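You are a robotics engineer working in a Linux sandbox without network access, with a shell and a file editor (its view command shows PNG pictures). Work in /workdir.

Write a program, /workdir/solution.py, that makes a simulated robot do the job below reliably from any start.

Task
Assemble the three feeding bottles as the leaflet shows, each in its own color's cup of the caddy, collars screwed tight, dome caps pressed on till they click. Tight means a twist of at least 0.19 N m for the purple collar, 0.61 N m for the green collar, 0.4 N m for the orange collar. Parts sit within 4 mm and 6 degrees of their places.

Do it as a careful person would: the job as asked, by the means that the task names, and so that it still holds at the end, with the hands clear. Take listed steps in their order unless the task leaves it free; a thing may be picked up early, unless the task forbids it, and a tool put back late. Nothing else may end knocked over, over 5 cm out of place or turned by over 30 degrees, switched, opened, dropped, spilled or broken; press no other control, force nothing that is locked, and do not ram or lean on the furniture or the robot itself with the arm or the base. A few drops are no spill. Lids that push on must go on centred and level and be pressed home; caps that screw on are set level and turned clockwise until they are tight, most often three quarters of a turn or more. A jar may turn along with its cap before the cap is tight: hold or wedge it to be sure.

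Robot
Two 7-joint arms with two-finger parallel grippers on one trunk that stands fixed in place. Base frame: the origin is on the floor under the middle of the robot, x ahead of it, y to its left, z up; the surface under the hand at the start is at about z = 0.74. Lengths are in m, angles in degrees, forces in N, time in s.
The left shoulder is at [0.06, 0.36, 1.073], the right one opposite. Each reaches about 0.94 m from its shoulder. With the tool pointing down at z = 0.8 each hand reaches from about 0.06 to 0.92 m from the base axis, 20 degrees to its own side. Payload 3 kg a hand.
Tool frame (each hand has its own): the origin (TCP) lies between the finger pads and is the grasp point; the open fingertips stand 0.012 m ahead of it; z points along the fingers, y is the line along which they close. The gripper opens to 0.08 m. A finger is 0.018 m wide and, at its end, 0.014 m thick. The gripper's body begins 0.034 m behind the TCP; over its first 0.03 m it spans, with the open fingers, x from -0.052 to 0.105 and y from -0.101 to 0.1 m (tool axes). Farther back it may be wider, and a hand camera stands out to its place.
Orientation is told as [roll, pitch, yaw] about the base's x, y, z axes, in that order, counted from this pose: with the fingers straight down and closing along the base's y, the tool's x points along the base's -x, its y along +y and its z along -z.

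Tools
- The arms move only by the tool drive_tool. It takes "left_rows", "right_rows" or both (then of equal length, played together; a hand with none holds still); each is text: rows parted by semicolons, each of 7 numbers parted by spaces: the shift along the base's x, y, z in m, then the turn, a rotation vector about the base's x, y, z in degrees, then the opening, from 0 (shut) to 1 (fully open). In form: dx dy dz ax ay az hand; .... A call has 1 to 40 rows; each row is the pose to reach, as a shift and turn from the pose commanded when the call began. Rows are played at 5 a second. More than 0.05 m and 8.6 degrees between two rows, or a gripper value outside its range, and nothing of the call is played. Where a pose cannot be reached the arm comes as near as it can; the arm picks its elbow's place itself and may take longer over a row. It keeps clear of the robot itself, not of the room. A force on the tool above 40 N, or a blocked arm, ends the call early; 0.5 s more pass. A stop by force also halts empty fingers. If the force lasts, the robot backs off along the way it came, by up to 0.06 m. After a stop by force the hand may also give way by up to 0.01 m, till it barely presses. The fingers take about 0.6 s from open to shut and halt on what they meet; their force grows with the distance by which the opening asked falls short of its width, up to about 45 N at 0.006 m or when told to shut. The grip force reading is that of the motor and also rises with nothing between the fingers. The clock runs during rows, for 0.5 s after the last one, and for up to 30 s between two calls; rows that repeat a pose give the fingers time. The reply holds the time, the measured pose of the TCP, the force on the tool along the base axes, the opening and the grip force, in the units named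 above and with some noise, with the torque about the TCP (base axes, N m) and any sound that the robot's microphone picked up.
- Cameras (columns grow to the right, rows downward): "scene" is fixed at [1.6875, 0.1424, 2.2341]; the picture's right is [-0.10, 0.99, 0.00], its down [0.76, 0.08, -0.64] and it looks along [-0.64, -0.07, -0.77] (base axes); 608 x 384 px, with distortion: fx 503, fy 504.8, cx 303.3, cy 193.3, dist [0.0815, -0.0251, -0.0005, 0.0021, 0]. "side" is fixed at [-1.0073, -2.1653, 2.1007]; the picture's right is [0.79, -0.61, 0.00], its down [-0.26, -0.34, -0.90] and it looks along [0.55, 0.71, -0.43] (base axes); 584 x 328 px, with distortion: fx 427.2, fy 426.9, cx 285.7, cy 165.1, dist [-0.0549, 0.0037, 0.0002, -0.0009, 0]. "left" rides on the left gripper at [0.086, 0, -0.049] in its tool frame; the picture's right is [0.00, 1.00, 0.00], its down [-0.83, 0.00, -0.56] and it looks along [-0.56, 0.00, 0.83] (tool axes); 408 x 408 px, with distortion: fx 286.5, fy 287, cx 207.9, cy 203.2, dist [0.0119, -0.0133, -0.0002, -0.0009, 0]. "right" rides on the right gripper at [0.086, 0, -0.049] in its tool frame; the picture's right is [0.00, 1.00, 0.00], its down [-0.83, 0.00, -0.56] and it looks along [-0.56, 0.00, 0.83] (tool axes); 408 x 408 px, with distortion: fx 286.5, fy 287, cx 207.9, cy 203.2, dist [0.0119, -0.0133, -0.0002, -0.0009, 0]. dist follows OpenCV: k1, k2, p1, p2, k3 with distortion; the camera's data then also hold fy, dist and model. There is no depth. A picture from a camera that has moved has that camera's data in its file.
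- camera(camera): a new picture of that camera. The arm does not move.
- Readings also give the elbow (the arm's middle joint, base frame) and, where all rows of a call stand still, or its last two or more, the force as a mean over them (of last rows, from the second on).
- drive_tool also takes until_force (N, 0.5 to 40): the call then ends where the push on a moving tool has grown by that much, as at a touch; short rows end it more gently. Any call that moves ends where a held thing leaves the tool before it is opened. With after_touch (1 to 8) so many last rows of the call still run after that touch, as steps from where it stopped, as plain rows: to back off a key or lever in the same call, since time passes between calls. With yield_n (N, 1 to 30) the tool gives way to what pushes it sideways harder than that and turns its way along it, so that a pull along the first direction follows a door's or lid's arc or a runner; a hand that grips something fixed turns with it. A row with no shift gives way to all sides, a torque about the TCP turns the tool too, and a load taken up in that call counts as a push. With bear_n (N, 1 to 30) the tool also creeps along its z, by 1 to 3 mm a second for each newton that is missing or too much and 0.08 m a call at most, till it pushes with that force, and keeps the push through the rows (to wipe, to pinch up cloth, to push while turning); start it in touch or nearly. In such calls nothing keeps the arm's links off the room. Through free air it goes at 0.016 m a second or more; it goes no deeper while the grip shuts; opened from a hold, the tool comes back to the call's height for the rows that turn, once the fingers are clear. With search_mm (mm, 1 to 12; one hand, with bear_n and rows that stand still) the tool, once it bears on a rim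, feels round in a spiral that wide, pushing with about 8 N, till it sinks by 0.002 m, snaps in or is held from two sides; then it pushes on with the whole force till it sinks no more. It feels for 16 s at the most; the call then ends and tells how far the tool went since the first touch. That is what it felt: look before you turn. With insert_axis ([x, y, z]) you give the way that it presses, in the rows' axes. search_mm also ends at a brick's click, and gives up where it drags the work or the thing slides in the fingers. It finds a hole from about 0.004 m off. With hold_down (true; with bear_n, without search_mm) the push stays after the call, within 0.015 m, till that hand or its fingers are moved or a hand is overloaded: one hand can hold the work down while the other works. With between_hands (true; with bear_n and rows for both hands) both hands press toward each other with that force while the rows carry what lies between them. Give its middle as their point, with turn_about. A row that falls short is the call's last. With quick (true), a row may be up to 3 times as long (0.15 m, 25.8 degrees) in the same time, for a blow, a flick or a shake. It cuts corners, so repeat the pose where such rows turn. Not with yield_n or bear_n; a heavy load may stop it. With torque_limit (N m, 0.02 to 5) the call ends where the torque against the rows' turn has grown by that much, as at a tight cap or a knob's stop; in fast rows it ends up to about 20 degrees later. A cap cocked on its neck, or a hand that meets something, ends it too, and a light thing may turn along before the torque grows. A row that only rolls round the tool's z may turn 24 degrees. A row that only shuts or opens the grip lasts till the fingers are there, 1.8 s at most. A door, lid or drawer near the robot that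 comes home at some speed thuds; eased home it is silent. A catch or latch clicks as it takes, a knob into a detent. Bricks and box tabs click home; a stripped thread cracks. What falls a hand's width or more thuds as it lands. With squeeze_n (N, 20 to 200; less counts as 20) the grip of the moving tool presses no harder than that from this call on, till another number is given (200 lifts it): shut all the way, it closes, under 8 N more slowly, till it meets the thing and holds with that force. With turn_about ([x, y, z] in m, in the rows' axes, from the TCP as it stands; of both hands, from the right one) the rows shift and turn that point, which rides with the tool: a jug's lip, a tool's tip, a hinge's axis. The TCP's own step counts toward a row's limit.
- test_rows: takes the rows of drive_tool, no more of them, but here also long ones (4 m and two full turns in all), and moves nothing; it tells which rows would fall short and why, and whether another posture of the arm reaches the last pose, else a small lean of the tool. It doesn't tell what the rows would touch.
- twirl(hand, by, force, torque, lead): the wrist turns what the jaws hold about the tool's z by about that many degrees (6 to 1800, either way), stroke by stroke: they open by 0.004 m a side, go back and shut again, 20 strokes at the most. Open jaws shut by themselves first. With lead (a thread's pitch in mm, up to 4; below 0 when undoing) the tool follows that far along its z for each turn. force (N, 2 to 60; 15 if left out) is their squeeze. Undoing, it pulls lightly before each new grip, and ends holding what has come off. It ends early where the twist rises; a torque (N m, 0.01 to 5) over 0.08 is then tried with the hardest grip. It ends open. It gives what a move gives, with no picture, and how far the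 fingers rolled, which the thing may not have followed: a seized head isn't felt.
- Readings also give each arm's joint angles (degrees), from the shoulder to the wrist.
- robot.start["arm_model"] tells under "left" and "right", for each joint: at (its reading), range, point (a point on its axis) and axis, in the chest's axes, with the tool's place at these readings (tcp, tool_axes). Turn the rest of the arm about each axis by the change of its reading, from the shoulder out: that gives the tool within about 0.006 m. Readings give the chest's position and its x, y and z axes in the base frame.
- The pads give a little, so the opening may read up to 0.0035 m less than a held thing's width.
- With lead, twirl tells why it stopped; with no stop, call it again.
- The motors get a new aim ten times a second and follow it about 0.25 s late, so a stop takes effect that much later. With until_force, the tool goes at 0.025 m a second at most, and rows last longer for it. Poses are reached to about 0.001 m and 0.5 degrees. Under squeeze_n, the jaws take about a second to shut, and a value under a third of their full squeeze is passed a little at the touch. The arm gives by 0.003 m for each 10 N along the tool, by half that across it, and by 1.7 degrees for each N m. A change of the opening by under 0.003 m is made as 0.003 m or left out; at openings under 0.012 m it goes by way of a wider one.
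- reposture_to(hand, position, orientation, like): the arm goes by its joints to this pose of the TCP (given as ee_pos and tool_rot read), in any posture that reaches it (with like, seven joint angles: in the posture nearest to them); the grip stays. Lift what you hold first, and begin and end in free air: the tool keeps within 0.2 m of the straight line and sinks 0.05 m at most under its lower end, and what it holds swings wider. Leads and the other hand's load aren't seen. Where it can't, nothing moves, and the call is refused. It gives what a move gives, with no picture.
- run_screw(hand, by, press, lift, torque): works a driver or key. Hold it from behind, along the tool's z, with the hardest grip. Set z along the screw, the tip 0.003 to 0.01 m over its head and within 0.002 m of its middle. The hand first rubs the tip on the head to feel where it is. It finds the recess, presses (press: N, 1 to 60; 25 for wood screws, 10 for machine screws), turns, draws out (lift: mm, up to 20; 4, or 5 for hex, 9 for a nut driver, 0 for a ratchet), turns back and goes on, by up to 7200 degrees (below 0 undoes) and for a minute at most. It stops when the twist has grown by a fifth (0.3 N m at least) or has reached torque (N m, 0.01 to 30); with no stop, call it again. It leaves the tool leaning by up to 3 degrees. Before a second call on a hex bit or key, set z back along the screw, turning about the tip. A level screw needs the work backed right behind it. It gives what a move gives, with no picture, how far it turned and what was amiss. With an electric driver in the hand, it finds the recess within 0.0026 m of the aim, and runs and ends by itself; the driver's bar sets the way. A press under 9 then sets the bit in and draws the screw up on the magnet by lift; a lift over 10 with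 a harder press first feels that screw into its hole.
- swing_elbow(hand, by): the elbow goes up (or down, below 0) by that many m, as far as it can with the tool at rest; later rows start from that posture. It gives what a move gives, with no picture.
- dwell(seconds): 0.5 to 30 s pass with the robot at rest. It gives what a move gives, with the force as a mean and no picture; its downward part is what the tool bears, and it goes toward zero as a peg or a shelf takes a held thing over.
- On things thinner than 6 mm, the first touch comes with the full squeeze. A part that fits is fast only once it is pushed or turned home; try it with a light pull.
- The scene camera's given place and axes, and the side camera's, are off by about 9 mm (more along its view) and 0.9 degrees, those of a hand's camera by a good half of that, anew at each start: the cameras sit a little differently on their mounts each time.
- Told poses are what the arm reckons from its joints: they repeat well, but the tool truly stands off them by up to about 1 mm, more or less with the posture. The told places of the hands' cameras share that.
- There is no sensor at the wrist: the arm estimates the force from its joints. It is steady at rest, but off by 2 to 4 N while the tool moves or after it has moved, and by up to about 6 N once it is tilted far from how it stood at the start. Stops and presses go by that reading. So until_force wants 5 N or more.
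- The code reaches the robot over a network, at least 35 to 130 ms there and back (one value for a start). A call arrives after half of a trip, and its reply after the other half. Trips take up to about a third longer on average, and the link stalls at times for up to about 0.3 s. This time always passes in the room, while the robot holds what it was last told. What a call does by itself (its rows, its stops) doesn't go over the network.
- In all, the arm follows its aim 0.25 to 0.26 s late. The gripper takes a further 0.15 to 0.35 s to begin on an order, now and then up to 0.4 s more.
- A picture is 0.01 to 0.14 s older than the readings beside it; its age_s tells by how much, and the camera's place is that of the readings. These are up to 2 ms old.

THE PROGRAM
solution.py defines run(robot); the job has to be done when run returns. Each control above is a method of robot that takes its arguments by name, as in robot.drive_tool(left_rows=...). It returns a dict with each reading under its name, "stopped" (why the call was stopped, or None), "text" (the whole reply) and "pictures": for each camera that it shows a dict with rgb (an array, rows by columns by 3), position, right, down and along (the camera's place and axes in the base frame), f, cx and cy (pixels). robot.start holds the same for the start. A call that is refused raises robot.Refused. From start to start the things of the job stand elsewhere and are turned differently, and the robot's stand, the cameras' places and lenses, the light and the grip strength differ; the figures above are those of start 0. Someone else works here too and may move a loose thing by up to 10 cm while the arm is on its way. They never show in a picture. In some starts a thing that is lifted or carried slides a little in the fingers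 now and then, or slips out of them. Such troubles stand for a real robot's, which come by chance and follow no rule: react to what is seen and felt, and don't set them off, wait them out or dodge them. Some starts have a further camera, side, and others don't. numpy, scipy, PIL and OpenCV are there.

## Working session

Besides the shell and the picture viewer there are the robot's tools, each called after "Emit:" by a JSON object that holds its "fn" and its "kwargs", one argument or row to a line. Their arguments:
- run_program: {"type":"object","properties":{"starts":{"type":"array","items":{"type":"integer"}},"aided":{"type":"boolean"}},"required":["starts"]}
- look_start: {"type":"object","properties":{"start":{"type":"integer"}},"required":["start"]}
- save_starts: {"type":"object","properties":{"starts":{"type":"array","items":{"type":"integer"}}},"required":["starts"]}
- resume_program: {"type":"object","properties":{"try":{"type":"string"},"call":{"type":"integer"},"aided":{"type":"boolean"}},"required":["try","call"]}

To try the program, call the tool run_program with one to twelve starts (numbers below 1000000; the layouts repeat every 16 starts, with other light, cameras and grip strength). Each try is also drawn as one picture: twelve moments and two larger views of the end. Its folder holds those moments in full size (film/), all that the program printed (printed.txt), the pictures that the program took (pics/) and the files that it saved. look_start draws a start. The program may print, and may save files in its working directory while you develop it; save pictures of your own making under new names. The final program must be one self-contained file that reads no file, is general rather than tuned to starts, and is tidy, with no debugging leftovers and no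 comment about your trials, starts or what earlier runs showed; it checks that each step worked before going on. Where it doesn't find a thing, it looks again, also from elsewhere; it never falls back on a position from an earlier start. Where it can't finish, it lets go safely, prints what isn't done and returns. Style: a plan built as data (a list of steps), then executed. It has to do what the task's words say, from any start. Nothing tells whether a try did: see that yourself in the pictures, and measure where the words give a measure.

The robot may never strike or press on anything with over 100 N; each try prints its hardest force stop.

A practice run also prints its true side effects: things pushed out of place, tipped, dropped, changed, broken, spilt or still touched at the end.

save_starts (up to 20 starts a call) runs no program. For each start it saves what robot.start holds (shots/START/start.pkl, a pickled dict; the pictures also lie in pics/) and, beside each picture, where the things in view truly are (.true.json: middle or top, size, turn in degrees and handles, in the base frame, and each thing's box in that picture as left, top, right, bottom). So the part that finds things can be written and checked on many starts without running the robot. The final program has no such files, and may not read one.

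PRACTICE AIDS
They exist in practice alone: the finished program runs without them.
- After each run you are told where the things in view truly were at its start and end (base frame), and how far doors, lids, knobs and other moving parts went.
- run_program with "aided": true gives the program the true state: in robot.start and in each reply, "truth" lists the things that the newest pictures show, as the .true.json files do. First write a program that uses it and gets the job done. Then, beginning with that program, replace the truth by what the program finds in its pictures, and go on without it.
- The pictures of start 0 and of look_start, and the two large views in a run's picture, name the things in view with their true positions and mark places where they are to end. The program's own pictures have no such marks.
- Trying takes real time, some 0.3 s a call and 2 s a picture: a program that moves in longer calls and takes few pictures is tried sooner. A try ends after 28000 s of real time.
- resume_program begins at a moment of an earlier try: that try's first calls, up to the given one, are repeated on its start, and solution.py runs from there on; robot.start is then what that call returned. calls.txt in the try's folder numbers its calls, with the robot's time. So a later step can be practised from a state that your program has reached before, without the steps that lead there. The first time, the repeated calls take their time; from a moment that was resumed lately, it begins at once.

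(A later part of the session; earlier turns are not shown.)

```bash
cd /workdir/dev/src; cat 00_head.py 10_motion.py 20_shapes.py
```

```text
"""Assemble three feeding bottles in their caddy.

The hand cameras find the parts by fitting their outlines to the pictures. The plan then
puts on bottles, nipples, collars and dome caps in the order of the leaflet. A collar is
run down in the cup, and tightened in the air while the other hand holds the bottle.

Lengths are in m, angles in degrees. A pose is (x, y, z, yaw, pitch) in the base frame;
at pitch 0 the fingers point down, and a negative pitch swings them toward the heading.
"""
import contextlib
import functools
import itertools
import math
from collections import Counter
from dataclasses import dataclass, field

import cv2
import numpy as np
from scipy.ndimage import map_coordinates
from scipy.optimize import least_squares
from scipy.spatial.transform import Rotation

TABLE = 0.74
UP = np.array([0.0, 0.0, 1.0])
COLOURS = ('purple', 'green', 'orange')


class Setback(Exception):
    """A step did not go as it should have."""


# ---------------------------------------------------------------------------- the arms

DOWN = np.diag([-1.0, 1.0, -1.0])
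JAW_SPAN = 0.08
WRIST_BACK, WRIST_ASIDE = 0.207, 0.088          # where the wrist is, from the TCP
WRIST_NEAREST, WRIST_REACH = 0.22, 0.712        # how far it may be from the shoulder
UPPER_ARM, FOREARM, FOREARM_KINK = 0.3266, 0.3928, 12.1
TWIST_RANGE = (-195.0, 105.0)


def tool_axes(yaw, pitch=0.0):
    return Rotation.from_euler('yz', [pitch, yaw], degrees=True).as_matrix() @ DOWN


def heading(angle):
    return np.array([math.cos(math.radians(angle)), math.sin(math.radians(angle)), 0.0])


def compass(count):
    return np.array([heading(360.0 * k / count) for k in range(count)])


def bearing(vector):
    return math.degrees(math.atan2(vector[1], vector[0]))


def nearest_turn(angle, to):
    return angle + 360.0 * round((to - angle) / 360.0)


def pose_at(xy, z, yaw, pitch=0.0):
    return np.array([xy[0], xy[1], z, yaw, pitch], float)


def raised(pose, by):
    return pose + np.array([0.0, 0.0, by, 0.0, 0.0])


class Arm:
    """The readings of one arm, the pose it was last sent to, and what it can reach."""

    def __init__(self, side, start):
        self.side = side
        self.sign = 1 if side == 'left' else -1
        self.shoulder = np.add(start['chest position'], start['arm_model'][side]['point'][0])
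        self.load, self.origin = [], None     # what it holds, and where it took it
        self.mount = np.zeros(6)
        self.read(start, 0.0)
        self.read(start, self.azimuth(self.pos) + self.sign * self.joints[6])
        self.opening = min(1.0, self.width / JAW_SPAN)
        self.aim, self.aim_axes = self.pose.copy(), self.axes

    def read(self, reply, yaw_near):
        self.pos, angles, self.force, self.torque, self.joints, self.elbow = (
            np.array(reply[f'{self.side}_{key}'], float) for key in
            ('ee_pos', 'tool_rot', 'contact_force', 'ft_torque', 'joint angles', 'elbow'))
        self.width = float(reply[f'{self.side}_gripper_width'])
        self.axes = Rotation.from_euler('xyz', angles, degrees=True).as_matrix() @ DOWN
        yaw = nearest_turn(bearing(self.axes[:, 1]) - 90.0, yaw_near)
        pitch = math.degrees(math.atan2(-self.axes[:, 2] @ heading(yaw), -self.axes[2, 2]))
        self.pose = np.array([*self.pos, yaw, pitch])

    def rebase(self):
        """Count the next rows from where the tool is; true while it presses on nothing."""
        self.aim = np.array([*self.pos, *self.aim[3:]])
        if Rotation.from_matrix(self.axes @ self.aim_axes.T).magnitude() > math.radians(0.7):
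            self.aim, self.aim_axes = self.pose.copy(), self.axes

    def holds(self):
        return bool(self.load) and self.width > 0.008

    def azimuth(self, point):
        return bearing(point[:2] - self.shoulder[:2])

    def yaws(self, point):
        """The least and the greatest yaw that the wrist allows over a point."""
        return sorted(self.azimuth(point) + self.sign * twist for twist in TWIST_RANGE)

    def wrist(self, pose):
        along = tool_axes(*pose[3:])[:, 2]
        flange = pose[:3] - WRIST_BACK * along
        aside = self.shoulder - flange
        aside -= (aside @ along) * along
        return flange + WRIST_ASIDE * aside / np.linalg.norm(aside)

    def slack(self, pose):
        """How much farther the arm could stretch."""
        return WRIST_REACH - np.linalg.norm(self.wrist(pose) - self.shoulder)

    def underside(self, pose):
        """The way that the forearm's underside faces, with the elbow up."""
        way = self.wrist(pose) - self.shoulder
        length = np.linalg.norm(way)
        corner = (length ** 2 + FOREARM ** 2 - UPPER_ARM ** 2) / (2 * length * FOREARM)
        dip = math.acos(min(corner, 1.0)) - math.asin(way[2] / length) + math.radians(FOREARM_KINK)
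        return -math.sin(dip) * heading(bearing(way)) - math.cos(dip) * UP

    def reaches(self, pose):
        """Within the arm's length, the elbow's bend, and the wrist's turn and backward bend."""
        axes, wrist = tool_axes(*pose[3:]), self.wrist(pose)
        twist = nearest_turn(bearing((wrist - pose[:3]) @ axes), pose[3] - self.azimuth(pose))
        return (self.slack(pose) > -0.002 and -205.0 < self.sign * twist < 118.0
                and np.linalg.norm((wrist - self.shoulder)[:2]) > WRIST_NEAREST + 0.0015 * abs(pose[4])
                and axes[:, 2] @ self.underside(pose) > -0.35)

    def drawn_in(self, pose):
        """The pose, drawn level toward the shoulder as far as the arm's length demands."""
        pose = pose.copy()
        while self.slack(pose) < 0.0:
            pose[:3] -= 0.002 * heading(self.azimuth(pose))
        return pose

    def line(self, goal, step, turn):
        """Poses from the last aim to the goal, at most step and turn apart."""
        way = goal - self.aim
        count = max(1, math.ceil(np.linalg.norm(way[:3]) / step),
                    math.ceil(np.linalg.norm(way[3:]) / turn))
        return [self.aim + way * (k + 1) / count for k in range(count)]

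    def rows(self, poses):
        rows = []
        for pose in poses:
            turn = Rotation.from_matrix(tool_axes(*pose[3:]) @ self.aim_axes.T)
            numbers = (*(pose[:3] - self.aim[:3]), *turn.as_rotvec(degrees=True), self.opening)
            rows.append(' '.join(f'{number:.5f}' for number in numbers))
        return ';'.join(rows)


class Mover:
    """Turns poses into calls of drive_tool and keeps both arms' readings up to date."""

    def __init__(self, robot):
        self.robot = robot
        self.arms = [Arm(side, robot.start) for side in ('left', 'right')]
        self.clicks = 0

    def other(self, arm):
        return self.arms[1 - self.arms.index(arm)]

    def play(self, paths, **options):
        """Play each arm's poses together. Tells why they ended early, or None."""
        length = max(len(path) for path in paths.values())
        paths = {arm: path + path[-1:] * (length - len(path)) for arm, path in paths.items()}
        first = 0
        while first < length:
            last = first + 1
            while last < min(length, first + 40) and all(
                    abs(path[last][3] - arm.aim[3]) < 170.0 for arm, path in paths.items()):
                last += 1
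            rows = {f'{arm.side}_rows': arm.rows(path[first:last]) for arm, path in paths.items()}
            reply = self.robot.drive_tool(**rows, **options)
            self.clicks += sum(line.startswith('heard') and ('snap' in line or 'click' in line)
                               for line in reply['text'].splitlines())
            stop = reply['stopped'] or ('out of reach' if 'out of reach' in reply['text'] else None)
            for arm in self.arms:
                goal = paths[arm][last - 1] if arm in paths else arm.aim
                arm.read(reply, (arm.aim[3] + goal[3]) / 2)
                if arm in paths and stop:
                    arm.rebase()
                elif arm in paths:
                    arm.aim, arm.aim_axes = goal, tool_axes(*goal[3:])
            if not stop and any(arm.load and not arm.holds() for arm in paths):
                stop = 'the hand has lost its load'
            if stop:
                return stop
            first = last
        return None

    def push(self, arm, goal, step=0.004, turn=8.0, hold=0, **options):
        """Go on from the last aim, which lies beyond the tool while it presses."""
        return self.play({arm: arm.line(goal, step, turn) + [goal] * hold}, **options)

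    def move_all(self, goals, step=0.045, turn=8.0, hold=0):
        """Move through free air."""
        for arm in goals:
            arm.rebase()
        stop = self.play({arm: arm.line(goal, step, turn) + [goal] * hold
                          for arm, goal in goals.items()})
        if stop:
            raise Setback(stop)

    def move(self, arm, goal, **options):
        self.move_all({arm: goal}, **options)

    def cross(self, arm, goal):
        """Move through free air high up, bending the way inward where it is out of reach."""
        arm.rebase()
        step = 0.03 if max(abs(goal[4]), abs(arm.aim[4])) > 5.0 else 0.042
        stop = self.play({arm: [arm.drawn_in(pose) for pose in arm.line(goal, step, 7.0)] + [goal]})
        if stop:
            raise Setback(stop)

    def settle(self, arm, goal):
        """Move through free air, and take out what error is left."""
        for _ in range(3):
            self.move(arm, goal, step=0.02, hold=3)
            if np.linalg.norm(arm.pos - goal[:3]) < 0.0005:
                break

    def spin(self, arm, yaw, hold=1):
        """Turn the upright tool about its own axis, which may go faster than other turns."""
        stop = self.push(arm, pose_at(arm.aim, arm.aim[2], yaw), turn=20.0, hold=hold)
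        if stop:
            raise Setback(stop)

    def raise_elbow(self, arm):
        """Bring an elbow that has drifted aside back up, with the tool at rest."""
        aside = (arm.elbow - arm.shoulder) @ heading(arm.azimuth(arm.wrist(arm.pose)) + 90.0)
        if abs(aside) > 0.06:
            arm.read(self.robot.swing_elbow(hand=arm.side, by=0.3), arm.pose[3])
            arm.rebase()

    def reposture(self, arm, pose, joints):
        """Go by the joints to an upright pose in the given posture, unless the arm is there."""
        if np.max(np.abs(arm.joints - joints)) > 45.0 or np.linalg.norm(arm.pos - pose[:3]) > 0.01:
            reply = self.robot.reposture_to(hand=arm.side, position=pose[:3].tolist(),
                                            orientation=[0.0, 0.0, float(pose[3])],
                                            like=joints.tolist())
            arm.read(reply, pose[3])
            arm.rebase()

    def jaws(self, arm, width, **options):
        """Drive the fingers to a width; once more if a jolt has halted them."""
        arm.opening = min(1.0, width / JAW_SPAN)
        if self.play({arm: [arm.aim] * 4}, **options):
            self.play({arm: [arm.aim] * 4}, **options)

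    def release(self, arm, width):
        """Open a little first, since fingers that spring wide open jolt what they held."""
        self.jaws(arm, arm.width + 0.004)
        self.jaws(arm, width)


# --------------------------------------------------------------------------- the parts

@dataclass(frozen=True)
class Kind:
    """A round part. Heights count from its base; the profile is (radius, height) pairs."""
    profile: tuple
    sleeve: tuple = None      # the heights between which a clear part is coloured
    grip: float = 0.0         # where the fingers take it
    seat: float = 0.0         # its base above the table, once assembled
    give: float = 0.0         # the share of its width that it loses in a grip
    leans: tuple = ()         # how it may lie after a fall

    @property
    def height(self):
        return self.profile[-1][1]

    @property
    def radius(self):
        return max(radius for radius, _ in self.profile)

    @property
    def middle(self):
        """The height of the middle of what is coloured."""
        return sum(self.sleeve) / 2 if self.sleeve else self.height / 2

    def width_at(self, height):
        """The width that fingers meet at this height."""
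        radii, heights = np.array(self.profile).T
        return 2 * np.max(np.interp(height + np.linspace(-0.011, 0.011, 12), heights, radii))


BODY, SLEEVE = ((0.028, 0.0), (0.028, 0.079), (0.0215, 0.090)), (0.0125, 0.0675)
KINDS = {
    'cup': Kind(((0.035, 0.0), (0.035, 0.0263)), grip=0.020, seat=0.009),
    'bottle': Kind((*BODY, (0.0215, 0.106)), SLEEVE, grip=0.102, seat=0.009, leans=(90,)),
    'nipple': Kind(((0.0162, 0.0), (0.0162, 0.006), (0.0216, 0.0061), (0.0216, 0.0086),
                    (0.0151, 0.0087), (0.0154, 0.018), (0.0133, 0.024), (0.007, 0.029),
                    (0.0053, 0.033), (0.0057, 0.042), (0.0025, 0.0453)),
                   grip=0.0225, seat=0.109, give=0.15, leans=(115,)),
    'collar': Kind(((0.0268, 0.0), (0.027, 0.0164), (0.0212, 0.0165), (0.0212, 0.0238)),
                   grip=0.020, seat=0.1037, leans=(90, 128, 180)),
    'dome': Kind(((0.025, 0.0), (0.025, 0.0257), (0.0205, 0.036), (0.0175, 0.0395), (0.012, 0.041)),
                 grip=0.025, seat=0.1207, give=0.05, leans=(90, 133, 180)),
    'assembly': Kind((*BODY, (0.0215, 0.0946), (0.027, 0.0947), (0.027, 0.111), (0.0212, 0.1111),
                      (0.0212, 0.1185), (0.007, 0.129), (0.0057, 0.1453)),
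                     SLEEVE, grip=0.1155, seat=0.009, leans=(90,)),
}
CUP_PITCH = 0.085
PARTS = ('bottle', 'nipple', 'collar', 'dome')


@dataclass(eq=False)
class Thing:
    kind: str
    colour: str
    base: np.ndarray
    axis: np.ndarray = field(default_factory=lambda: UP)
    score: float = 0.0        # how well its outline last fitted, from 0 to 1
    pinch: np.ndarray = None  # the line along which fingers squeeze it

    def __str__(self):
        return 'nipple' if self.kind == 'nipple' else f'{self.colour} {self.kind}'

    @property
    def sort(self):
        return self.kind, self.colour

    @property
    def shape(self):
        return KINDS[self.kind]

    @property
    def middle(self):
        return self.at(self.shape.middle)

    @property
    def lean(self):
        return math.degrees(math.acos(np.clip(self.axis[2], -1.0, 1.0)))

    @property
    def fallen(self):
        return self.lean > 12.0

    @property
    def bounds(self):
        """The z of its lowest and of its highest point."""
        radii, heights = np.array(self.shape.profile).T
        middles = self.base[2] + heights * self.axis[2]
        spread = radii * np.linalg.norm(self.axis[:2])
        return np.min(middles - spread), np.max(middles + spread)

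    def has(self, colour):
        return colour == self.colour or (self.kind, colour) == ('assembly', 'orange')

    def at(self, height):
        return self.base + height * self.axis

    def copy(self):
        return Thing(self.kind, self.colour, self.base, self.axis, self.score, self.pinch)

    def take_place_of(self, other):
        self.base, self.axis, self.score = other.base, other.axis, other.score

    def split(self, points):
        """Each point's distance from the axis, and its height along it."""
        height = (points - self.base) @ self.axis
        return np.linalg.norm(points - self.base - height[..., None] * self.axis, axis=-1), height

    def contains(self, points, margin=0.0):
        out, height = self.split(points)
        radii, heights = np.array(self.shape.profile).T
        return ((out < np.interp(height, heights, radii) + margin)
                & (height > -margin) & (height < heights[-1] + margin))

    def distance(self, points):
        """How far each point is from the thing, taken as a pile of discs."""
        out, height = (value[..., None] for value in self.split(points))
        radii, heights = np.array(self.shape.profile).T
        beside = out - np.maximum(radii[:-1], radii[1:])
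        beyond = np.maximum(heights[:-1] - height, height - heights[1:])
        outside = np.hypot(np.maximum(beside, 0.0), np.maximum(beyond, 0.0))
        return np.min(outside + np.minimum(np.maximum(beside, beyond), 0.0), axis=-1)

    def outline(self, eye):
        """Points where the colour ends as seen from eye, with tangents and outward ways."""
        shape, axis = self.shape, self.axis
        profile = np.array([(shape.radius, z) for z in shape.sleeve] if shape.sleeve
                           else shape.profile)
        out, height = self.split(eye)
        near = eye - self.at(height) + 1e-9 * np.cross(axis, [0.3, 0.5, 0.8])
        near /= np.linalg.norm(near)
        across = np.cross(axis, near)
        runs = np.diff(profile, axis=0)
        lengths = np.linalg.norm(runs, axis=1)
        faces = np.vstack([[0, -1], runs[:, ::-1] * [1, -1] / lengths[:, None], [0, 1]])
        angles = np.linspace(-np.pi, np.pi, 72, endpoint=False)
        ring = np.outer(np.cos(angles), near) + np.outer(np.sin(angles), across)
        found = []
        for k, (r, z) in enumerate(profile):
            below, above = (face[0] * (out * np.cos(angles) - r) + face[1] * (height - z) > 0
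                            for face in faces[k:k + 2])
            keep, way = below != above, faces[k] + faces[k + 1]
            if shape.sleeve:
                keep, way = (below, (0, 1)) if k else (above, (0, -1))
            spokes = ring[keep][::max(1, round(0.02 / r))]
            found.append((self.at(z) + r * spokes, np.cross(axis, spokes),
                          way[0] * spokes + way[1] * axis))
        for (r, z), run, length, face in zip(profile, runs, lengths, faces[1:]):
            lift = r * face[0] - face[1] * (height - z)
            if abs(lift) >= abs(out * face[0]):
                continue
            cos, count = lift / (out * face[0]), max(1, round(length / 0.0025))
            for sin in math.sqrt(1 - cos * cos) * np.array([1, -1]):
                spoke = cos * near + sin * across
                way = run[0] * spoke + run[1] * axis
                found.append((self.at(z) + r * spoke + np.outer(np.arange(0.5, count) / count, way),
                              np.tile(way / length, (count, 1)),
                              np.tile(face[0] * spoke + face[1] * axis, (count, 1))))
        points, tangents, ways = (np.vstack(column) for column in zip(*found))
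        if not shape.sleeve:
            rays = unit(points - eye)
            beside = points + 0.0015 * unit(ways - np.sum(ways * rays, 1)[:, None] * rays)
            along = beside[:, None] + np.linspace(-0.04, 0.04, 41)[:, None] * rays[:, None]
            keep = ~self.contains(along).any(axis=1)
            points, tangents, ways = points[keep], tangents[keep], ways[keep]
        if self.pinch is not None:
            squash = np.eye(3) - shape.give * np.outer(self.pinch, self.pinch)
            points, tangents = self.base + (points - self.base) @ squash, tangents @ squash
        return points, tangents, ways


def layer(kind):
    """How many parts stand in the cup before one of this kind goes on."""
    return 0 if KINDS[kind].sleeve else PARTS.index(kind)


def seated(kind, colour, point):
    """A part as it sits in the end over this point."""
    return Thing(kind, 'orange' if kind == 'nipple' else colour,
                 np.array([*point[:2], TABLE + KINDS[kind].seat]))


def posed(kind, colour, point, leans, resting=True):
    """The part with its middle at a point, or on the table below it, leaning every way."""
    for lean in leans:
        count = max(1, round(13 * math.sin(math.radians(lean))))
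        for way in np.arange(count) * 360.0 / count:
            thing = Thing(kind, colour, np.zeros(3), tool_axes(way, lean) @ -UP)
            thing.base = point - thing.middle
            if resting:
                thing.base[2] += TABLE + (thing.shape.seat if kind == 'cup' else 0.0) - thing.bounds[0]
            yield thing


def unit(vectors):
    return vectors / np.maximum(np.linalg.norm(vectors, axis=-1, keepdims=True), 1e-12)


def crosswise(axis):
    first = unit(np.cross(axis, UP) + [1e-6, 0.0, 0.0])
    return np.array([first, np.cross(axis, first)])
```

```bash
cd /workdir/dev/src; cat 30_view.py 40_find.py 50_space.py
```

```text
# ------------------------------------------------------------------------ the pictures

HUES = {'purple': (272.0, 42.0), 'green': (132.0, 52.0), 'orange': (30.0, 38.0)}
TABLE_HUE, TABLE_RGB = (213.0, 16.0), np.array([0.30, 0.42, 0.57], np.float32)


def ramp(values, low, high):
    return np.clip((values - low) / (high - low), 0.0, 1.0)


def hue_match(hsv, hue, spread):
    return ramp(np.abs((hsv[..., 0] - hue + 180.0) % 360.0 - 180.0), spread + 6.0, spread - 6.0)


def sample(image, pixels):
    return map_coordinates(image, [pixels[..., 1], pixels[..., 0]], order=1, mode='nearest')


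class View:
    """A picture of a hand camera, with maps of how much each pixel has of each colour."""

    def __init__(self, picture, arm):
        self.arm, self.tool = arm, (arm.pos, arm.axes, arm.width)
        self.told_eye = np.array(picture['position'], float)
        self.told_axes = np.array([picture[key] for key in ('right', 'down', 'along')], float)
        self.focal = np.array([picture['f'], picture.get('fy', picture['f'])], float)
        self.centre = np.array([picture['cx'], picture['cy']], float)
        self.lens = np.array(picture.get('dist', np.zeros(5)), float)
        rgb = cv2.GaussianBlur(np.asarray(picture['rgb'], np.float32) / 255, (0, 0), 0.7)
        self.size = np.array(rgb.shape[1::-1])
        hsv = cv2.cvtColor(rgb, cv2.COLOR_RGB2HSV)
        blue = (hue_match(hsv, *TABLE_HUE) > 0.5) & (hsv[..., 1] > 0.25) & (hsv[..., 2] > 0.15)
        if blue.mean() > 0.1:
            gains = TABLE_RGB / np.median(rgb[blue], axis=0)
            rgb = rgb * np.sqrt(gains / gains.mean())
            hsv = cv2.cvtColor(rgb, cv2.COLOR_RGB2HSV)
        self.rgb, self.saturation = rgb, hsv[..., 1]
        vivid = ramp(hsv[..., 1], 0.10, 0.32) * ramp(hsv[..., 1] * hsv[..., 2], 0.015, 0.05)
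        self.tint = {colour: vivid * hue_match(hsv, *HUES[colour]) for colour in COLOURS}
        self.tint['orange'] *= ramp(hsv[..., 1], 0.10, 0.45)
        self.table = vivid * hue_match(hsv, *TABLE_HUE)
        self.remount()

    def remount(self):
        """Apply what is known of how the camera really sits on its hand."""
        self.eye, self.axes = self.mounted(self.arm.mount)
        self.fingers = self.finger_mask()

    def mounted(self, mount):
        return (self.told_eye + mount[:3] @ self.told_axes,
                Rotation.from_rotvec(mount[3:]).as_matrix() @ self.told_axes)

    def finger_mask(self):
        pos, axes, width = self.tool
        mask = np.zeros(self.size[::-1], np.uint8)
        for side in (-1, 1):
            corners = [(x, side * (width / 2 + y), z) for x in (-0.011, 0.011)
                       for y, z in ((-0.001, 0.013), (0.016, 0.013), (-0.001, -0.007),
                                    (0.010, -0.034), (0.032, -0.034))]
            pixels = self.project(pos + np.array(corners) @ axes.T)
            cv2.fillConvexPoly(mask, cv2.convexHull(pixels.astype(np.int32)), 1)
        return mask

    def project(self, points):
        local = (points - self.eye) @ self.axes.T
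        flat = np.clip(local[..., :2] / np.maximum(local[..., 2:], 1e-4), -1.2, 1.2)
        x, y = flat[..., 0], flat[..., 1]
        k1, k2, p1, p2, k3 = self.lens
        r2 = x * x + y * y
        scale = 1 + r2 * (k1 + r2 * (k2 + r2 * k3))
        bent = np.stack([x * scale + 2 * p1 * x * y + p2 * (r2 + 2 * x * x),
                         y * scale + 2 * p2 * x * y + p1 * (r2 + 2 * y * y)], axis=-1)
        return bent * self.focal + self.centre

    def on_level(self, pixel, z):
        """The point at height z that a pixel shows."""
        flat = cv2.undistortPoints(((pixel - self.centre) / self.focal).reshape(1, 1, 2),
                                   np.eye(3), self.lens)
        ray = np.append(flat.ravel(), 1.0) @ self.axes
        return self.eye + ray * (z - self.eye[2]) / min(ray[2], -0.05)

    def shows(self, pixels, border=4):
        inside = np.all((pixels >= border) & (pixels < self.size - border), axis=-1)
        return inside & (sample(self.fingers, pixels) == 0)

    def cover(self, things):
        """A mask of the pixels that the things take up, with a margin."""
        mask = np.zeros(self.size[::-1], np.uint8)
        for thing in things:
            spokes = compass(18)[:, :2] @ crosswise(thing.axis)
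            points = np.vstack([thing.at(z) + (r + 0.004) * spokes for r, z in thing.shape.profile])
            pixels = self.project(points).astype(np.int32)
            cv2.fillConvexPoly(mask, cv2.convexHull(pixels), 1)
        return cv2.dilate(mask, np.ones((5, 5), np.uint8))

    def edges(self, thing, others=()):
        """The open part of a thing's outline: points, their pixels, outward pixel normals."""
        points, tangents, ways = thing.outline(self.eye)
        pixels = self.project(points)
        keep = self.shows(pixels)
        reach = np.linalg.norm(points - self.eye, axis=1)[:, None]
        rays = (points - self.eye) / reach
        silhouette = (ways @ thing.axis < 0.5)[:, None] if thing.shape.sleeve else True
        for other in others:
            way = other.at(other.shape.height / 2) - self.eye
            if other is not thing and np.linalg.norm(np.cross(way, unit(thing.middle - self.eye))) < 0.13:
                depths = (rays @ way)[:, None] + np.linspace(-0.06, 0.06, 31)
                hits = other.contains(self.eye + depths[..., None] * rays[:, None], 0.001)
                blends = silhouette if other.colour == thing.colour and not other.shape.sleeve else False
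                keep &= ~(hits & (blends | (depths < reach - 0.003))).any(axis=1)
        points, tangents, ways, pixels = points[keep], tangents[keep], ways[keep], pixels[keep]
        normals = unit(self.project(points + 1e-4 * tangents) - pixels)[:, ::-1] * [1, -1]
        outward = np.sum((self.project(points + 1e-4 * ways) - pixels) * normals, axis=1)
        return points, pixels, normals * np.where(outward < 0, -1.0, 1.0)[:, None]

    def step(self, colour, pixels, normals, depths=(2.2,)):
        """How much more of the colour lies just inside the pixels than just outside."""
        tint = self.tint[colour]
        inside = np.max([sample(tint, pixels - depth * normals) for depth in depths], axis=0)
        return inside - sample(tint, pixels + 2.2 * normals)

    def offsets(self, colour, pixels, normals):
        """How far out along each normal the sharpest change lies, and how much that counts."""
        places = np.arange(-4.0, 4.01, 0.5)
        line = pixels[:, None] + places[:, None] * normals[:, None]
        shades = np.sqrt(np.stack([sample(self.rgb[..., k], line) for k in range(3)], axis=-1))
        change = shades[:, 2:] - shades[:, :-2]
        change = np.linalg.norm(change - 0.7 * change.mean(axis=-1, keepdims=True), axis=-1)
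        peak, rows = change[:, 1:-1].argmax(axis=1) + 1, np.arange(len(pixels))
        before, top, after = (change[rows, peak + k] for k in (-1, 0, 1))
        shift = np.clip((before - after) / np.minimum(2 * (before - 2 * top + after), -1e-9), -1, 1)
        offsets = places[peak + 1] + 0.5 * shift
        steps = self.step(colour, pixels + offsets[:, None] * normals, normals)
        return offsets, ramp(steps, 0.1, 0.5) * (top >= np.maximum(before, after))


@dataclass
class Freedom:
    """A way in which a fit may move a thing: along a direction, or round it at a pivot."""
    direction: np.ndarray
    span: float
    pivot: np.ndarray = None

    def speed(self, points):
        if self.pivot is None:
            return np.broadcast_to(self.direction, points.shape)
        return np.cross(self.direction, points - self.pivot) * math.radians(1.0)

    def apply(self, thing, amount):
        if self.pivot is None:
            thing.base = thing.base + amount * self.direction
        else:
            turn = Rotation.from_rotvec(amount * self.direction, degrees=True).as_matrix()
            thing.base, thing.axis = self.pivot + turn @ (thing.base - self.pivot), turn @ thing.axis


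def sliding(span):
    return [Freedom(direction, span) for direction in np.eye(3)[:2]]


def shifting(thing, span):
    """The ways in which a thing on the table may be elsewhere than it is thought to be."""
    return sliding(span) + [Freedom(UP, 15.0, thing.middle)] * (10.0 < thing.lean < 170.0)


def fit(things, views, freedoms, others=(), rounds=3, riders=()):
    """Move things as one body till their outlines match the views. Returns the match."""
    def outlines():
        found = []
        for thing, view in itertools.product(things, views):
            points, pixels, normals = view.edges(thing, others)
            if len(points) >= 8:
                speeds = np.stack([view.project(points + 1e-3 * way.span * way.speed(points))
                                   for way in freedoms], axis=-1)
                found.append((thing, view, pixels, normals, 1e3 * (speeds - pixels[..., None])))
        return found

    def shift(shares):
        for thing, (way, share) in itertools.product({*things, *riders}, zip(freedoms, shares)):
            way.apply(thing, share * way.span)

    found = outlines()
    if found:
        reach = np.max([np.linalg.norm(speeds, axis=1).mean(axis=0) for *_, speeds in found], 0)
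        most = int(6000 ** (1 / len(freedoms)) // 2)
        counts = np.minimum(np.ceil(reach / 2.0), most).astype(int)
        grid = np.stack(np.meshgrid(*(np.arange(-n, n + 1) / max(n, 1) for n in counts)), -1)
        grid = grid.reshape(-1, len(freedoms))
        match = sum(view.step(thing.colour, pixels[::2] + np.einsum('nik,gk->gni', speeds[::2], grid),
                              normals[::2]).sum(axis=1)
                    for thing, view, pixels, normals, speeds in found)
        shift(grid[np.argmax(match * (1 - 0.03 * np.sum(grid ** 2, axis=1)))])
        found = outlines()
    for _ in range(rounds):
        if not found:
            break
        slopes = np.vstack([np.einsum('ni,nik->nk', normals, speeds)
                            for *_, normals, speeds in found])
        offsets, trust = np.hstack([view.offsets(thing.colour, pixels, normals)
                                    for thing, view, pixels, normals, _ in found])
        shares = np.zeros(len(freedoms))
        for _ in range(4):
            weighted = slopes.T * trust / (1 + (offsets - slopes @ shares) ** 2)
            shares = np.linalg.solve(weighted @ slopes + 4 * np.eye(len(shares)), weighted @ offsets)
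        shift(shares)
        found = outlines()
    steps = [view.step(thing.colour, pixels, normals, (2.2, 5.0) if thing.shape.sleeve else (2.2,))
             for thing, view, pixels, normals, _ in found]
    score = float(np.sum(np.hstack(steps + [[]]))) / max(sum(map(len, steps)), 25 * len(views[:3]))
    for thing in things:
        thing.score = score
    return score


# ------------------------------------------------------------------ finding the things

AREA = np.array([[0.20, -0.80], [1.12, 0.80]])
GOOD_FIT, FAIR_FIT = 0.45, 0.25
PALE_BELOW = {'purple': 0.46, 'green': 0.46, 'orange': 0.65}


def spots(view, colour, known=()):
    """The middles of the patches of a colour that are about the size of a part."""
    mask = (view.tint[colour] > 0.5).astype(np.uint8)
    mask[view.cover(thing for thing in known if thing.has(colour)) > 0] = 0
    mask = cv2.morphologyEx(mask, cv2.MORPH_OPEN, np.ones((2, 2), np.uint8))
    _, _, stats, middles = cv2.connectedComponentsWithStats(mask)
    for area, pixel in zip(stats[1:, cv2.CC_STAT_AREA], middles[1:]):
        point = view.on_level(pixel, TABLE + 0.02)
        size = math.sqrt(area) * ((point - view.eye) @ view.axes[2]) / view.focal[0]
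        if 0.018 < size < 0.10 and np.all((point[:2] > AREA[0]) & (point[:2] < AREA[1])):
            yield pixel


def footing(views, thing):
    """The share of a ring round an upright thing's foot that some view shows as table."""
    ring = thing.base + (thing.shape.radius + 0.015) * compass(24)
    shown = [(view, view.project(ring)) for view in views]
    return np.mean(np.any([view.shows(pixels) & (sample(view.table, pixels) > 0.5)
                           for view, pixels in shown], axis=0))


def right_shade(view, thing):
    """Near 1 if a collar looks deep in colour, or a dome or nipple pale; else less."""
    _, pixels, _ = view.edges(thing)
    inner = (pixels + view.project(thing.middle)) / 2
    inner = inner[sample(view.tint[thing.colour], inner) > 0.4]
    if thing.kind not in ('nipple', 'collar', 'dome') or thing.fallen or len(inner) == 0:
        return 1.0
    excess = np.median(sample(view.saturation, inner)) - PALE_BELOW[thing.colour]
    return float(1.0 - 0.4 * ramp(-excess if thing.kind == 'collar' else excess, -0.02, 0.06))


def standing_at(view, pixel, kind, colour):
    """The upright thing that would show the middle of its colour at this pixel."""
    thing, = posed(kind, colour, np.zeros(3), (0,))
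    middle = view.on_level(pixel, thing.middle[2])
    if thing.shape.sleeve:
        middle += 0.02 * heading(bearing(middle - view.eye))
    thing.base = thing.base + middle - thing.middle
    return thing


def sightings(thing, views, span, others=()):
    """The thing as each view that shows enough of it places it, with that view."""
    found = []
    for view in views:
        if len(view.edges(thing, others)[0]) >= 0.5 * max(len(thing.outline(view.eye)[0]), 50):
            seen = thing.copy()
            fit([seen], [view], shifting(seen, span), others, rounds=2)
            seen.score *= right_shade(view, seen)
            found.append((seen, view))
    return found


def apart(one, other):
    return np.linalg.norm((one.middle - other.middle)[:2])


def near_any(point, others, within):
    return any(np.linalg.norm((point - other)[:2]) < within for other in others)


def confirm(thing, views, span, others=()):
    """Place and score a thing by all the views that show it."""
    seen = [copy for copy, _ in sightings(thing, views, span, others)]
    scores = sorted((copy.score for copy in seen), reverse=True)[:max(2, math.ceil(0.7 * len(seen)))]
    thing.score = (sum(scores) + 0.15) / (len(scores) + 0.5)
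    if seen:
        weights = np.array([max(copy.score, 0.01) ** 4 for copy in seen])
        middle = np.average([copy.middle for copy in seen], axis=0, weights=weights)
        thing.base = thing.base + middle - thing.middle
    return thing


def candidates(views, wanted):
    """Upright things of the wanted sorts, the best supported first."""
    guesses = []
    for view, (kind, colour) in itertools.product(views, sorted(set(wanted))):
        for pixel in spots(view, colour):
            guess = standing_at(view, pixel, kind, colour)
            fit([guess], [view], sliding(0.014), rounds=1)
            guess.score *= right_shade(view, guess)
            if guess.score > GOOD_FIT and (kind == 'cup' or footing(views, guess) > 0.5):
                guesses.append(guess)
    found = []
    for guess in sorted(guesses, key=lambda thing: -thing.score):
        if not any(thing.sort == guess.sort and apart(thing, guess) < 0.02 for thing in found):
            found.append(confirm(guess, views, 0.02))
    return sorted(found, key=lambda thing: -thing.score)


def traces(views, colour, known, ground):
    """Points where the views agree on colour that no known thing explains, the surest first."""
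    heights = np.arange(0.01, 0.16, 0.01)
    points = (ground.cells[ground.top][:, None] + np.outer(heights, UP)).reshape(-1, 3)
    points = points[ground.distance(points) > 0.01]
    votes = 3.0 * (TABLE - points[:, 2])
    for view in views:
        pixels = view.project(points)
        alike = view.cover(thing for thing in known if thing.has(colour))
        tint = sample(view.tint[colour] * (alike == 0), pixels) > 0.4
        behind = points + (points - view.eye) * (points[:, 2:] - TABLE) / (view.eye[2] - points[:, 2:])
        votes += view.shows(pixels) * np.where(tint, 0.2 + 0.8 * ground.holds(behind),
                                               sample(view.cover(known), pixels) - 1.0)
    while votes.max() > 0.8:
        away = np.linalg.norm(points - points[votes.argmax()], axis=1)
        yield points[(away < 0.05) & (votes > 0.65 * votes.max())].mean(axis=0)
        votes[away < 0.06] = 0.0


def ends(thing):
    """The thing, and a bottle also the other way round in its sleeve, unless in the table."""
    flipped = Thing(*thing.sort, thing.at(2 * thing.shape.middle), -thing.axis, thing.score)
    return [option for option in (thing, flipped)[:2 if thing.shape.sleeve else 1]
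            if option.bounds[0] > TABLE - 0.006]


def how_it_lies(kind, colour, points, views, others):
    """The part near one of the points in the attitude that explains the views best."""
    def best_of(leans, resting, freedoms, first=()):
        options = [*first, *(option for point in points
                             for option in posed(kind, colour, point, leans, resting))]
        for span, turn, keep in ((0.016, 0.0, 8), (0.008, 16.0, 3), (0.003, 5.0, 1)):
            for option in options:
                fit([option], views, freedoms(option, span, turn), others, rounds=2)
                option.score *= bool(ends(option)) or (0.0 if turn else 0.7)
            options = sorted(options, key=lambda option: -option.score)[:keep]
        return options[0]

    def floating(thing, span, turn):
        return ([Freedom(way, span) for way in np.eye(3)]
                + [Freedom(way, turn, thing.middle) for way in crosswise(thing.axis) if turn])

    sleeve = KINDS[kind].sleeve
    best = best_of((0, *KINDS[kind].leans), True, lambda thing, span, turn: shifting(thing, span))
    if best.score < 0.75:
        leans = (0, 20, 40, 65, 90) if sleeve else range(0, 181, 30)
        propped = best_of(leans, False, floating, [best.copy()])
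        if propped.score > best.score + 0.08:
            best = propped
    return max(ends(best) or [best], key=lambda thing: neck_contrast(thing, views) if sleeve else 0)


def neck_contrast(bottle, views):
    """How plainly the views show the sides of a bottle's shoulder and neck."""
    radii, heights = np.array(bottle.shape.profile).T
    levels = np.linspace(0.086, 0.104, 10)
    middles, radii = bottle.base + np.outer(levels, bottle.axis), np.interp(levels, heights, radii)
    steps = []
    for view, side in itertools.product(views, (-1, 1)):
        across = side * unit(np.cross(bottle.axis, middles - view.eye))
        inner, outer = (view.project(middles + (radii[:, None] + by) * across) for by in (-0.003, 0.003))
        change = [sample(view.rgb[..., k], inner) - sample(view.rgb[..., k], outer) for k in range(3)]
        steps += list(np.linalg.norm(change, axis=0)[view.shows(inner) & view.shows(outer)])
    return np.median(steps or [0.0])


def pick_cups(found):
    """The three cups in a row that the candidates support best, or None."""
    cups = [[thing for thing in found if thing.sort == ('cup', colour)] for colour in COLOURS]
    rows = [row for row in itertools.product(*cups)
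            if abs(apart(row[0], row[2]) - 2 * CUP_PITCH) < 0.02
            and np.linalg.norm(row[0].base + row[2].base - 2 * row[1].base) < 0.03]
    return list(max(rows, key=lambda row: sum(cup.score for cup in row))) if rows else None


def line_up(cups):
    """Put the cups exactly in a row, at their true distance."""
    middle = np.mean([cup.base for cup in cups], axis=0)
    along = unit(cups[2].base - cups[0].base)
    for k, cup in enumerate(cups):
        cup.base = middle + (k - 1) * CUP_PITCH * along


def pick_parts(found, wanted, taken):
    """The best candidates for the wanted sorts, one to a place, and the sorts that are left."""
    wanted, picked = list(wanted), []
    for thing in found:
        if (thing.sort in wanted and thing.score > GOOD_FIT
                and all(apart(thing, other) > 0.035 for other in [*picked, *taken])):
            wanted.remove(thing.sort)
            picked.append(thing)
    return picked, wanted


def calibrate(arms, views, things):
    """Find how each camera sits on its hand, so that all views agree on the things' places."""
    for span in (0.018, 0.005):
        rays = [(k, view, unit(view.axes @ (seen.middle - view.eye)))
                for k, thing in enumerate(things)
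                for seen, view in sightings(thing, views, span, things[:k] + things[k + 1:])
                if seen.score > 0.55]
        middles = np.array([thing.middle for thing in things])

        def unpack(values):
            shifts = np.pad(values[6 * len(arms):].reshape(-1, 2), ((0, 0), (0, 1)))
            return dict(zip(arms, values[:6 * len(arms)].reshape(-1, 6))), shifts

        def misses(values):
            mounts, shifts = unpack(values)
            frames = {view: view.mounted(mounts[view.arm]) for view in views}
            errors = [values[:6 * len(arms)] / 0.012, shifts.ravel() / 0.05]
            for k, view, ray in rays:
                local = frames[view][1] @ (middles[k] + shifts[k] - frames[view][0])
                errors.append((local - ray * (local @ ray))[:2] / (0.002 * local[2]))
            return np.hstack(errors)

        first = np.hstack([arm.mount for arm in arms] + [np.zeros(2 * len(things))])
        mounts, shifts = unpack(least_squares(misses, first, loss='soft_l1', x_scale=0.01,
                                              max_nfev=25).x)
        for arm in arms:
            arm.mount = mounts[arm]
        for thing, shift in zip(things, shifts):
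            thing.base = thing.base + shift
        for view in views:
            view.remount()


# --------------------------------------------------------------------- room to move in

CAMERA = np.array([0.086, 0.0, -0.049])
CELL = 0.01
PLATE = np.array([0.13, 0.043])
LEAFLET_SLOPE, LEAFLET_HEIGHT = 2.0, 0.28
SKEWS = (0, -15, 15, -30, 30)
TURNING_PITCHES = (-30.0, -25.0, -15.0, 0.0, 15.0, 30.0, 40.0, 45.0, 50.0, 55.0)


def slab(xs, ys, zs):
    """Points all over a level rectangle at the first z, and round its edge at the others."""
    x, y = np.meshgrid(*(np.linspace(*ends, math.ceil(np.ptp(ends) / 0.012) + 1)
                         for ends in (xs, ys)))
    edge = np.isin(x, xs) | np.isin(y, ys)
    return np.vstack([np.stack([x, y, np.full_like(x, z)], axis=-1)[edge | (z == zs[0])]
                      for z in zs])


PALM = np.vstack([slab((-0.032, 0.032), (-0.102, 0.102), (-0.034, -0.06, -0.09)),
                  slab((-0.053, -0.032), (-0.022, 0.022), (-0.034, -0.06, -0.09)),
                  slab((0.032, 0.106), (-0.024, 0.024), (-0.034, -0.055, -0.08))])
FINGER = np.array([(x, y, z) for x in (-0.01, 0.0, 0.01)
                   for z, inner, outer in ((0.012, 0.0, 0.015), (0.003, 0.0, 0.015),
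                                           (-0.006, 0.0, 0.016), (-0.02, 0.008, 0.024),
                                           (-0.034, 0.012, 0.029))
                   for y in (inner, (inner + outer) / 2, outer)])


def hand_points(width):
    finger = FINGER + [0.0, width / 2, 0.0]
    return np.vstack([finger, finger * [1, -1, 1], PALM])


def arm_balls(arm, pose, width):
    """Middles and radii of balls that cover the hand, the wrist and the forearm."""
    hand = hand_points(width)
    column = np.outer([0.13, 0.17, WRIST_BACK], [0.0, 0.0, -1.0])
    wrist = arm.wrist(pose)
    forearm = wrist + np.outer(np.arange(0.0, 0.3, 0.04), unit(arm.shoulder - wrist))
    middles = np.vstack([pose[:3] + np.vstack([hand, column]) @ tool_axes(*pose[3:]).T, forearm])
    return middles, np.where(np.arange(len(middles)) < len(hand), 0.0, 0.056)


def hand_depth(pitch):
    """How far the hand reaches below the TCP."""
    return -np.min(hand_points(0.0) @ tool_axes(0.0, pitch)[2])


def as_carried(load, pitch):
    """A held thing as it stands to the TCP at this pitch and no yaw."""
    (thing, offset, axis), axes = load, tool_axes(0.0, pitch)
    return Thing(thing.kind, thing.colour, axes @ offset, axes @ axis)


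def upright_pitch(load):
    pitch = math.degrees(math.atan2(load[2][0], -load[2][2]))
    return 0.0 if abs(pitch) < 2.0 else pitch


def best_release(load):
    """The lean left, the pitch and the TCP's height for putting a load down most upright."""
    options = []
    for pitch in (np.clip(upright_pitch(load), -65.0, 65.0), *np.arange(-65.0, 66.0, 2.5)):
        thing = as_carried(load, pitch)
        height = -thing.bounds[0]
        fall = max(0.0, hand_depth(pitch) + 0.002 - height) if abs(pitch) > 20.0 else 0.0
        if fall < 0.005:
            topples = thing.shape.sleeve and thing.lean > 6.0
            cost = 90.0 + abs(thing.lean - 90.0) if topples else thing.lean
            options.append((cost + 700.0 * fall, pitch, height + fall))
    return min(options)


@functools.lru_cache(maxsize=None)
def turning_grips(kind, lean, z):
    """Costs and poses for taking a part that leans toward x from its base over the origin.

    The cheapest come first: those after which it can be put down most nearly upright.
    """
    thing, options = Thing(kind, None, z * UP, tool_axes(0.0, lean) @ -UP), []
    shape, inverted = thing.shape, lean > 160.0
    if inverted:
        grips = [(0.012, skew) for skew in range(0, 180, 15)]
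    elif shape.sleeve:
        grips = [*itertools.product((shape.grip, 0.012), (0, -15, 15)),
                 *itertools.product((0.07, 0.05, 0.03), SKEWS)]
    else:
        grips = [*((shape.grip, skew) for skew in SKEWS), (shape.middle, 90)]
    for (height, skew), side, pitch in itertools.product(grips, (0, 180), TURNING_PITCHES):
        point = thing.at(height) - 0.004 * heading(side + skew) * inverted
        lift = max(0.0, TABLE + hand_depth(pitch) + 0.003 - point[2])
        pose = pose_at(point, point[2] + lift, side + skew, pitch)
        axes = tool_axes(*pose[3:])
        if lift <= 0.007 and np.min(thing.distance(pose[:3] + PALM @ axes.T)) >= 0.003:
            left, last, _ = best_release((thing, (thing.base - pose[:3]) @ axes, thing.axis @ axes))
            cost = left + 500.0 * lift + (pitch ** 2 + last ** 2) / 500.0
            options.append((cost + abs(skew) / 2 * (not inverted), pose))
    return sorted(options, key=lambda option: option[0])


def plate_distance(cups, points):
    along = unit(cups[2].base - cups[0].base)
    local = np.abs((points - cups[1].base) @ np.array([along, np.cross(UP, along)]).T) - PLATE
    gaps = np.concatenate([local, points[..., 2:] - cups[1].base[2]], axis=-1)
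    return np.linalg.norm(np.maximum(gaps, 0.0), axis=-1) + np.minimum(gaps.max(axis=-1), 0.0)


class Ground:
    """Where the table is, and where the leaflet's stand begins, as the views show it."""

    def __init__(self, views, cups, things):
        self.xs, self.ys = (np.arange(low, high, CELL) for low, high in AREA.T)
        self.cells = np.stack(np.meshgrid(self.xs, self.ys, [TABLE], indexing='ij'), -1)[:, :, 0]
        self.top = plate_distance(cups, self.cells) < 0.012
        for view in views:
            pixels = view.project(self.cells)
            self.top |= view.shows(pixels) & (sample(view.table, pixels) > 0.5)
        for thing in things:
            self.top |= thing.distance(self.cells) < 0.012
        self.top = cv2.morphologyEx(self.top.astype(np.uint8), cv2.MORPH_CLOSE, np.ones((5, 5))) > 0
        covered = sum(np.pad(self.top, ((0, 14), (0, 0)))[k:k + len(self.xs)] for k in range(14)) == 0
        covered[self.xs < 0.6], covered[-1] = False, True
        foot = self.xs[covered.argmax(axis=0)] - CELL / 2
        self.foot = np.min([np.roll(foot, k) for k in (-1, 0, 1)], axis=0)

    def distance(self, points):
        """How far each point is from the table and the leaflet."""
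        height = points[..., 2] - TABLE
        ahead = np.interp(points[..., 1], self.ys, self.foot) - points[..., 0]
        leaflet = np.maximum(0.9 * (ahead + height / LEAFLET_SLOPE), height - LEAFLET_HEIGHT)
        return np.minimum(leaflet, height + 0.008)

    def holds(self, points):
        """Whether there is table under each point."""
        return sample(self.top.T.astype(float), (points[..., :2] - AREA[0]) / CELL) > 0.9

    def around(self, point):
        """Whether there is table beside the point, on each of eight sides."""
        return self.holds(point + 0.03 * compass(8))

    def open_to(self, eye, point):
        """Whether the table lies all round the point, with the leaflet not before it."""
        ray = np.linspace(point + 0.02 * UP, eye, 40)
        return self.around(point).all() and np.min(self.distance(ray)) > 0.02

    def inland(self):
        """Points of the table away from its edges and the leaflet, and how far from them."""
        depth = CELL * cv2.distanceTransform(np.pad(self.top, 1).astype(np.uint8), cv2.DIST_L2, 3)
        depth = depth[1:-1:2, 1:-1:2]
        return self.cells[::2, ::2][depth > 0.065], depth[depth > 0.065]
```

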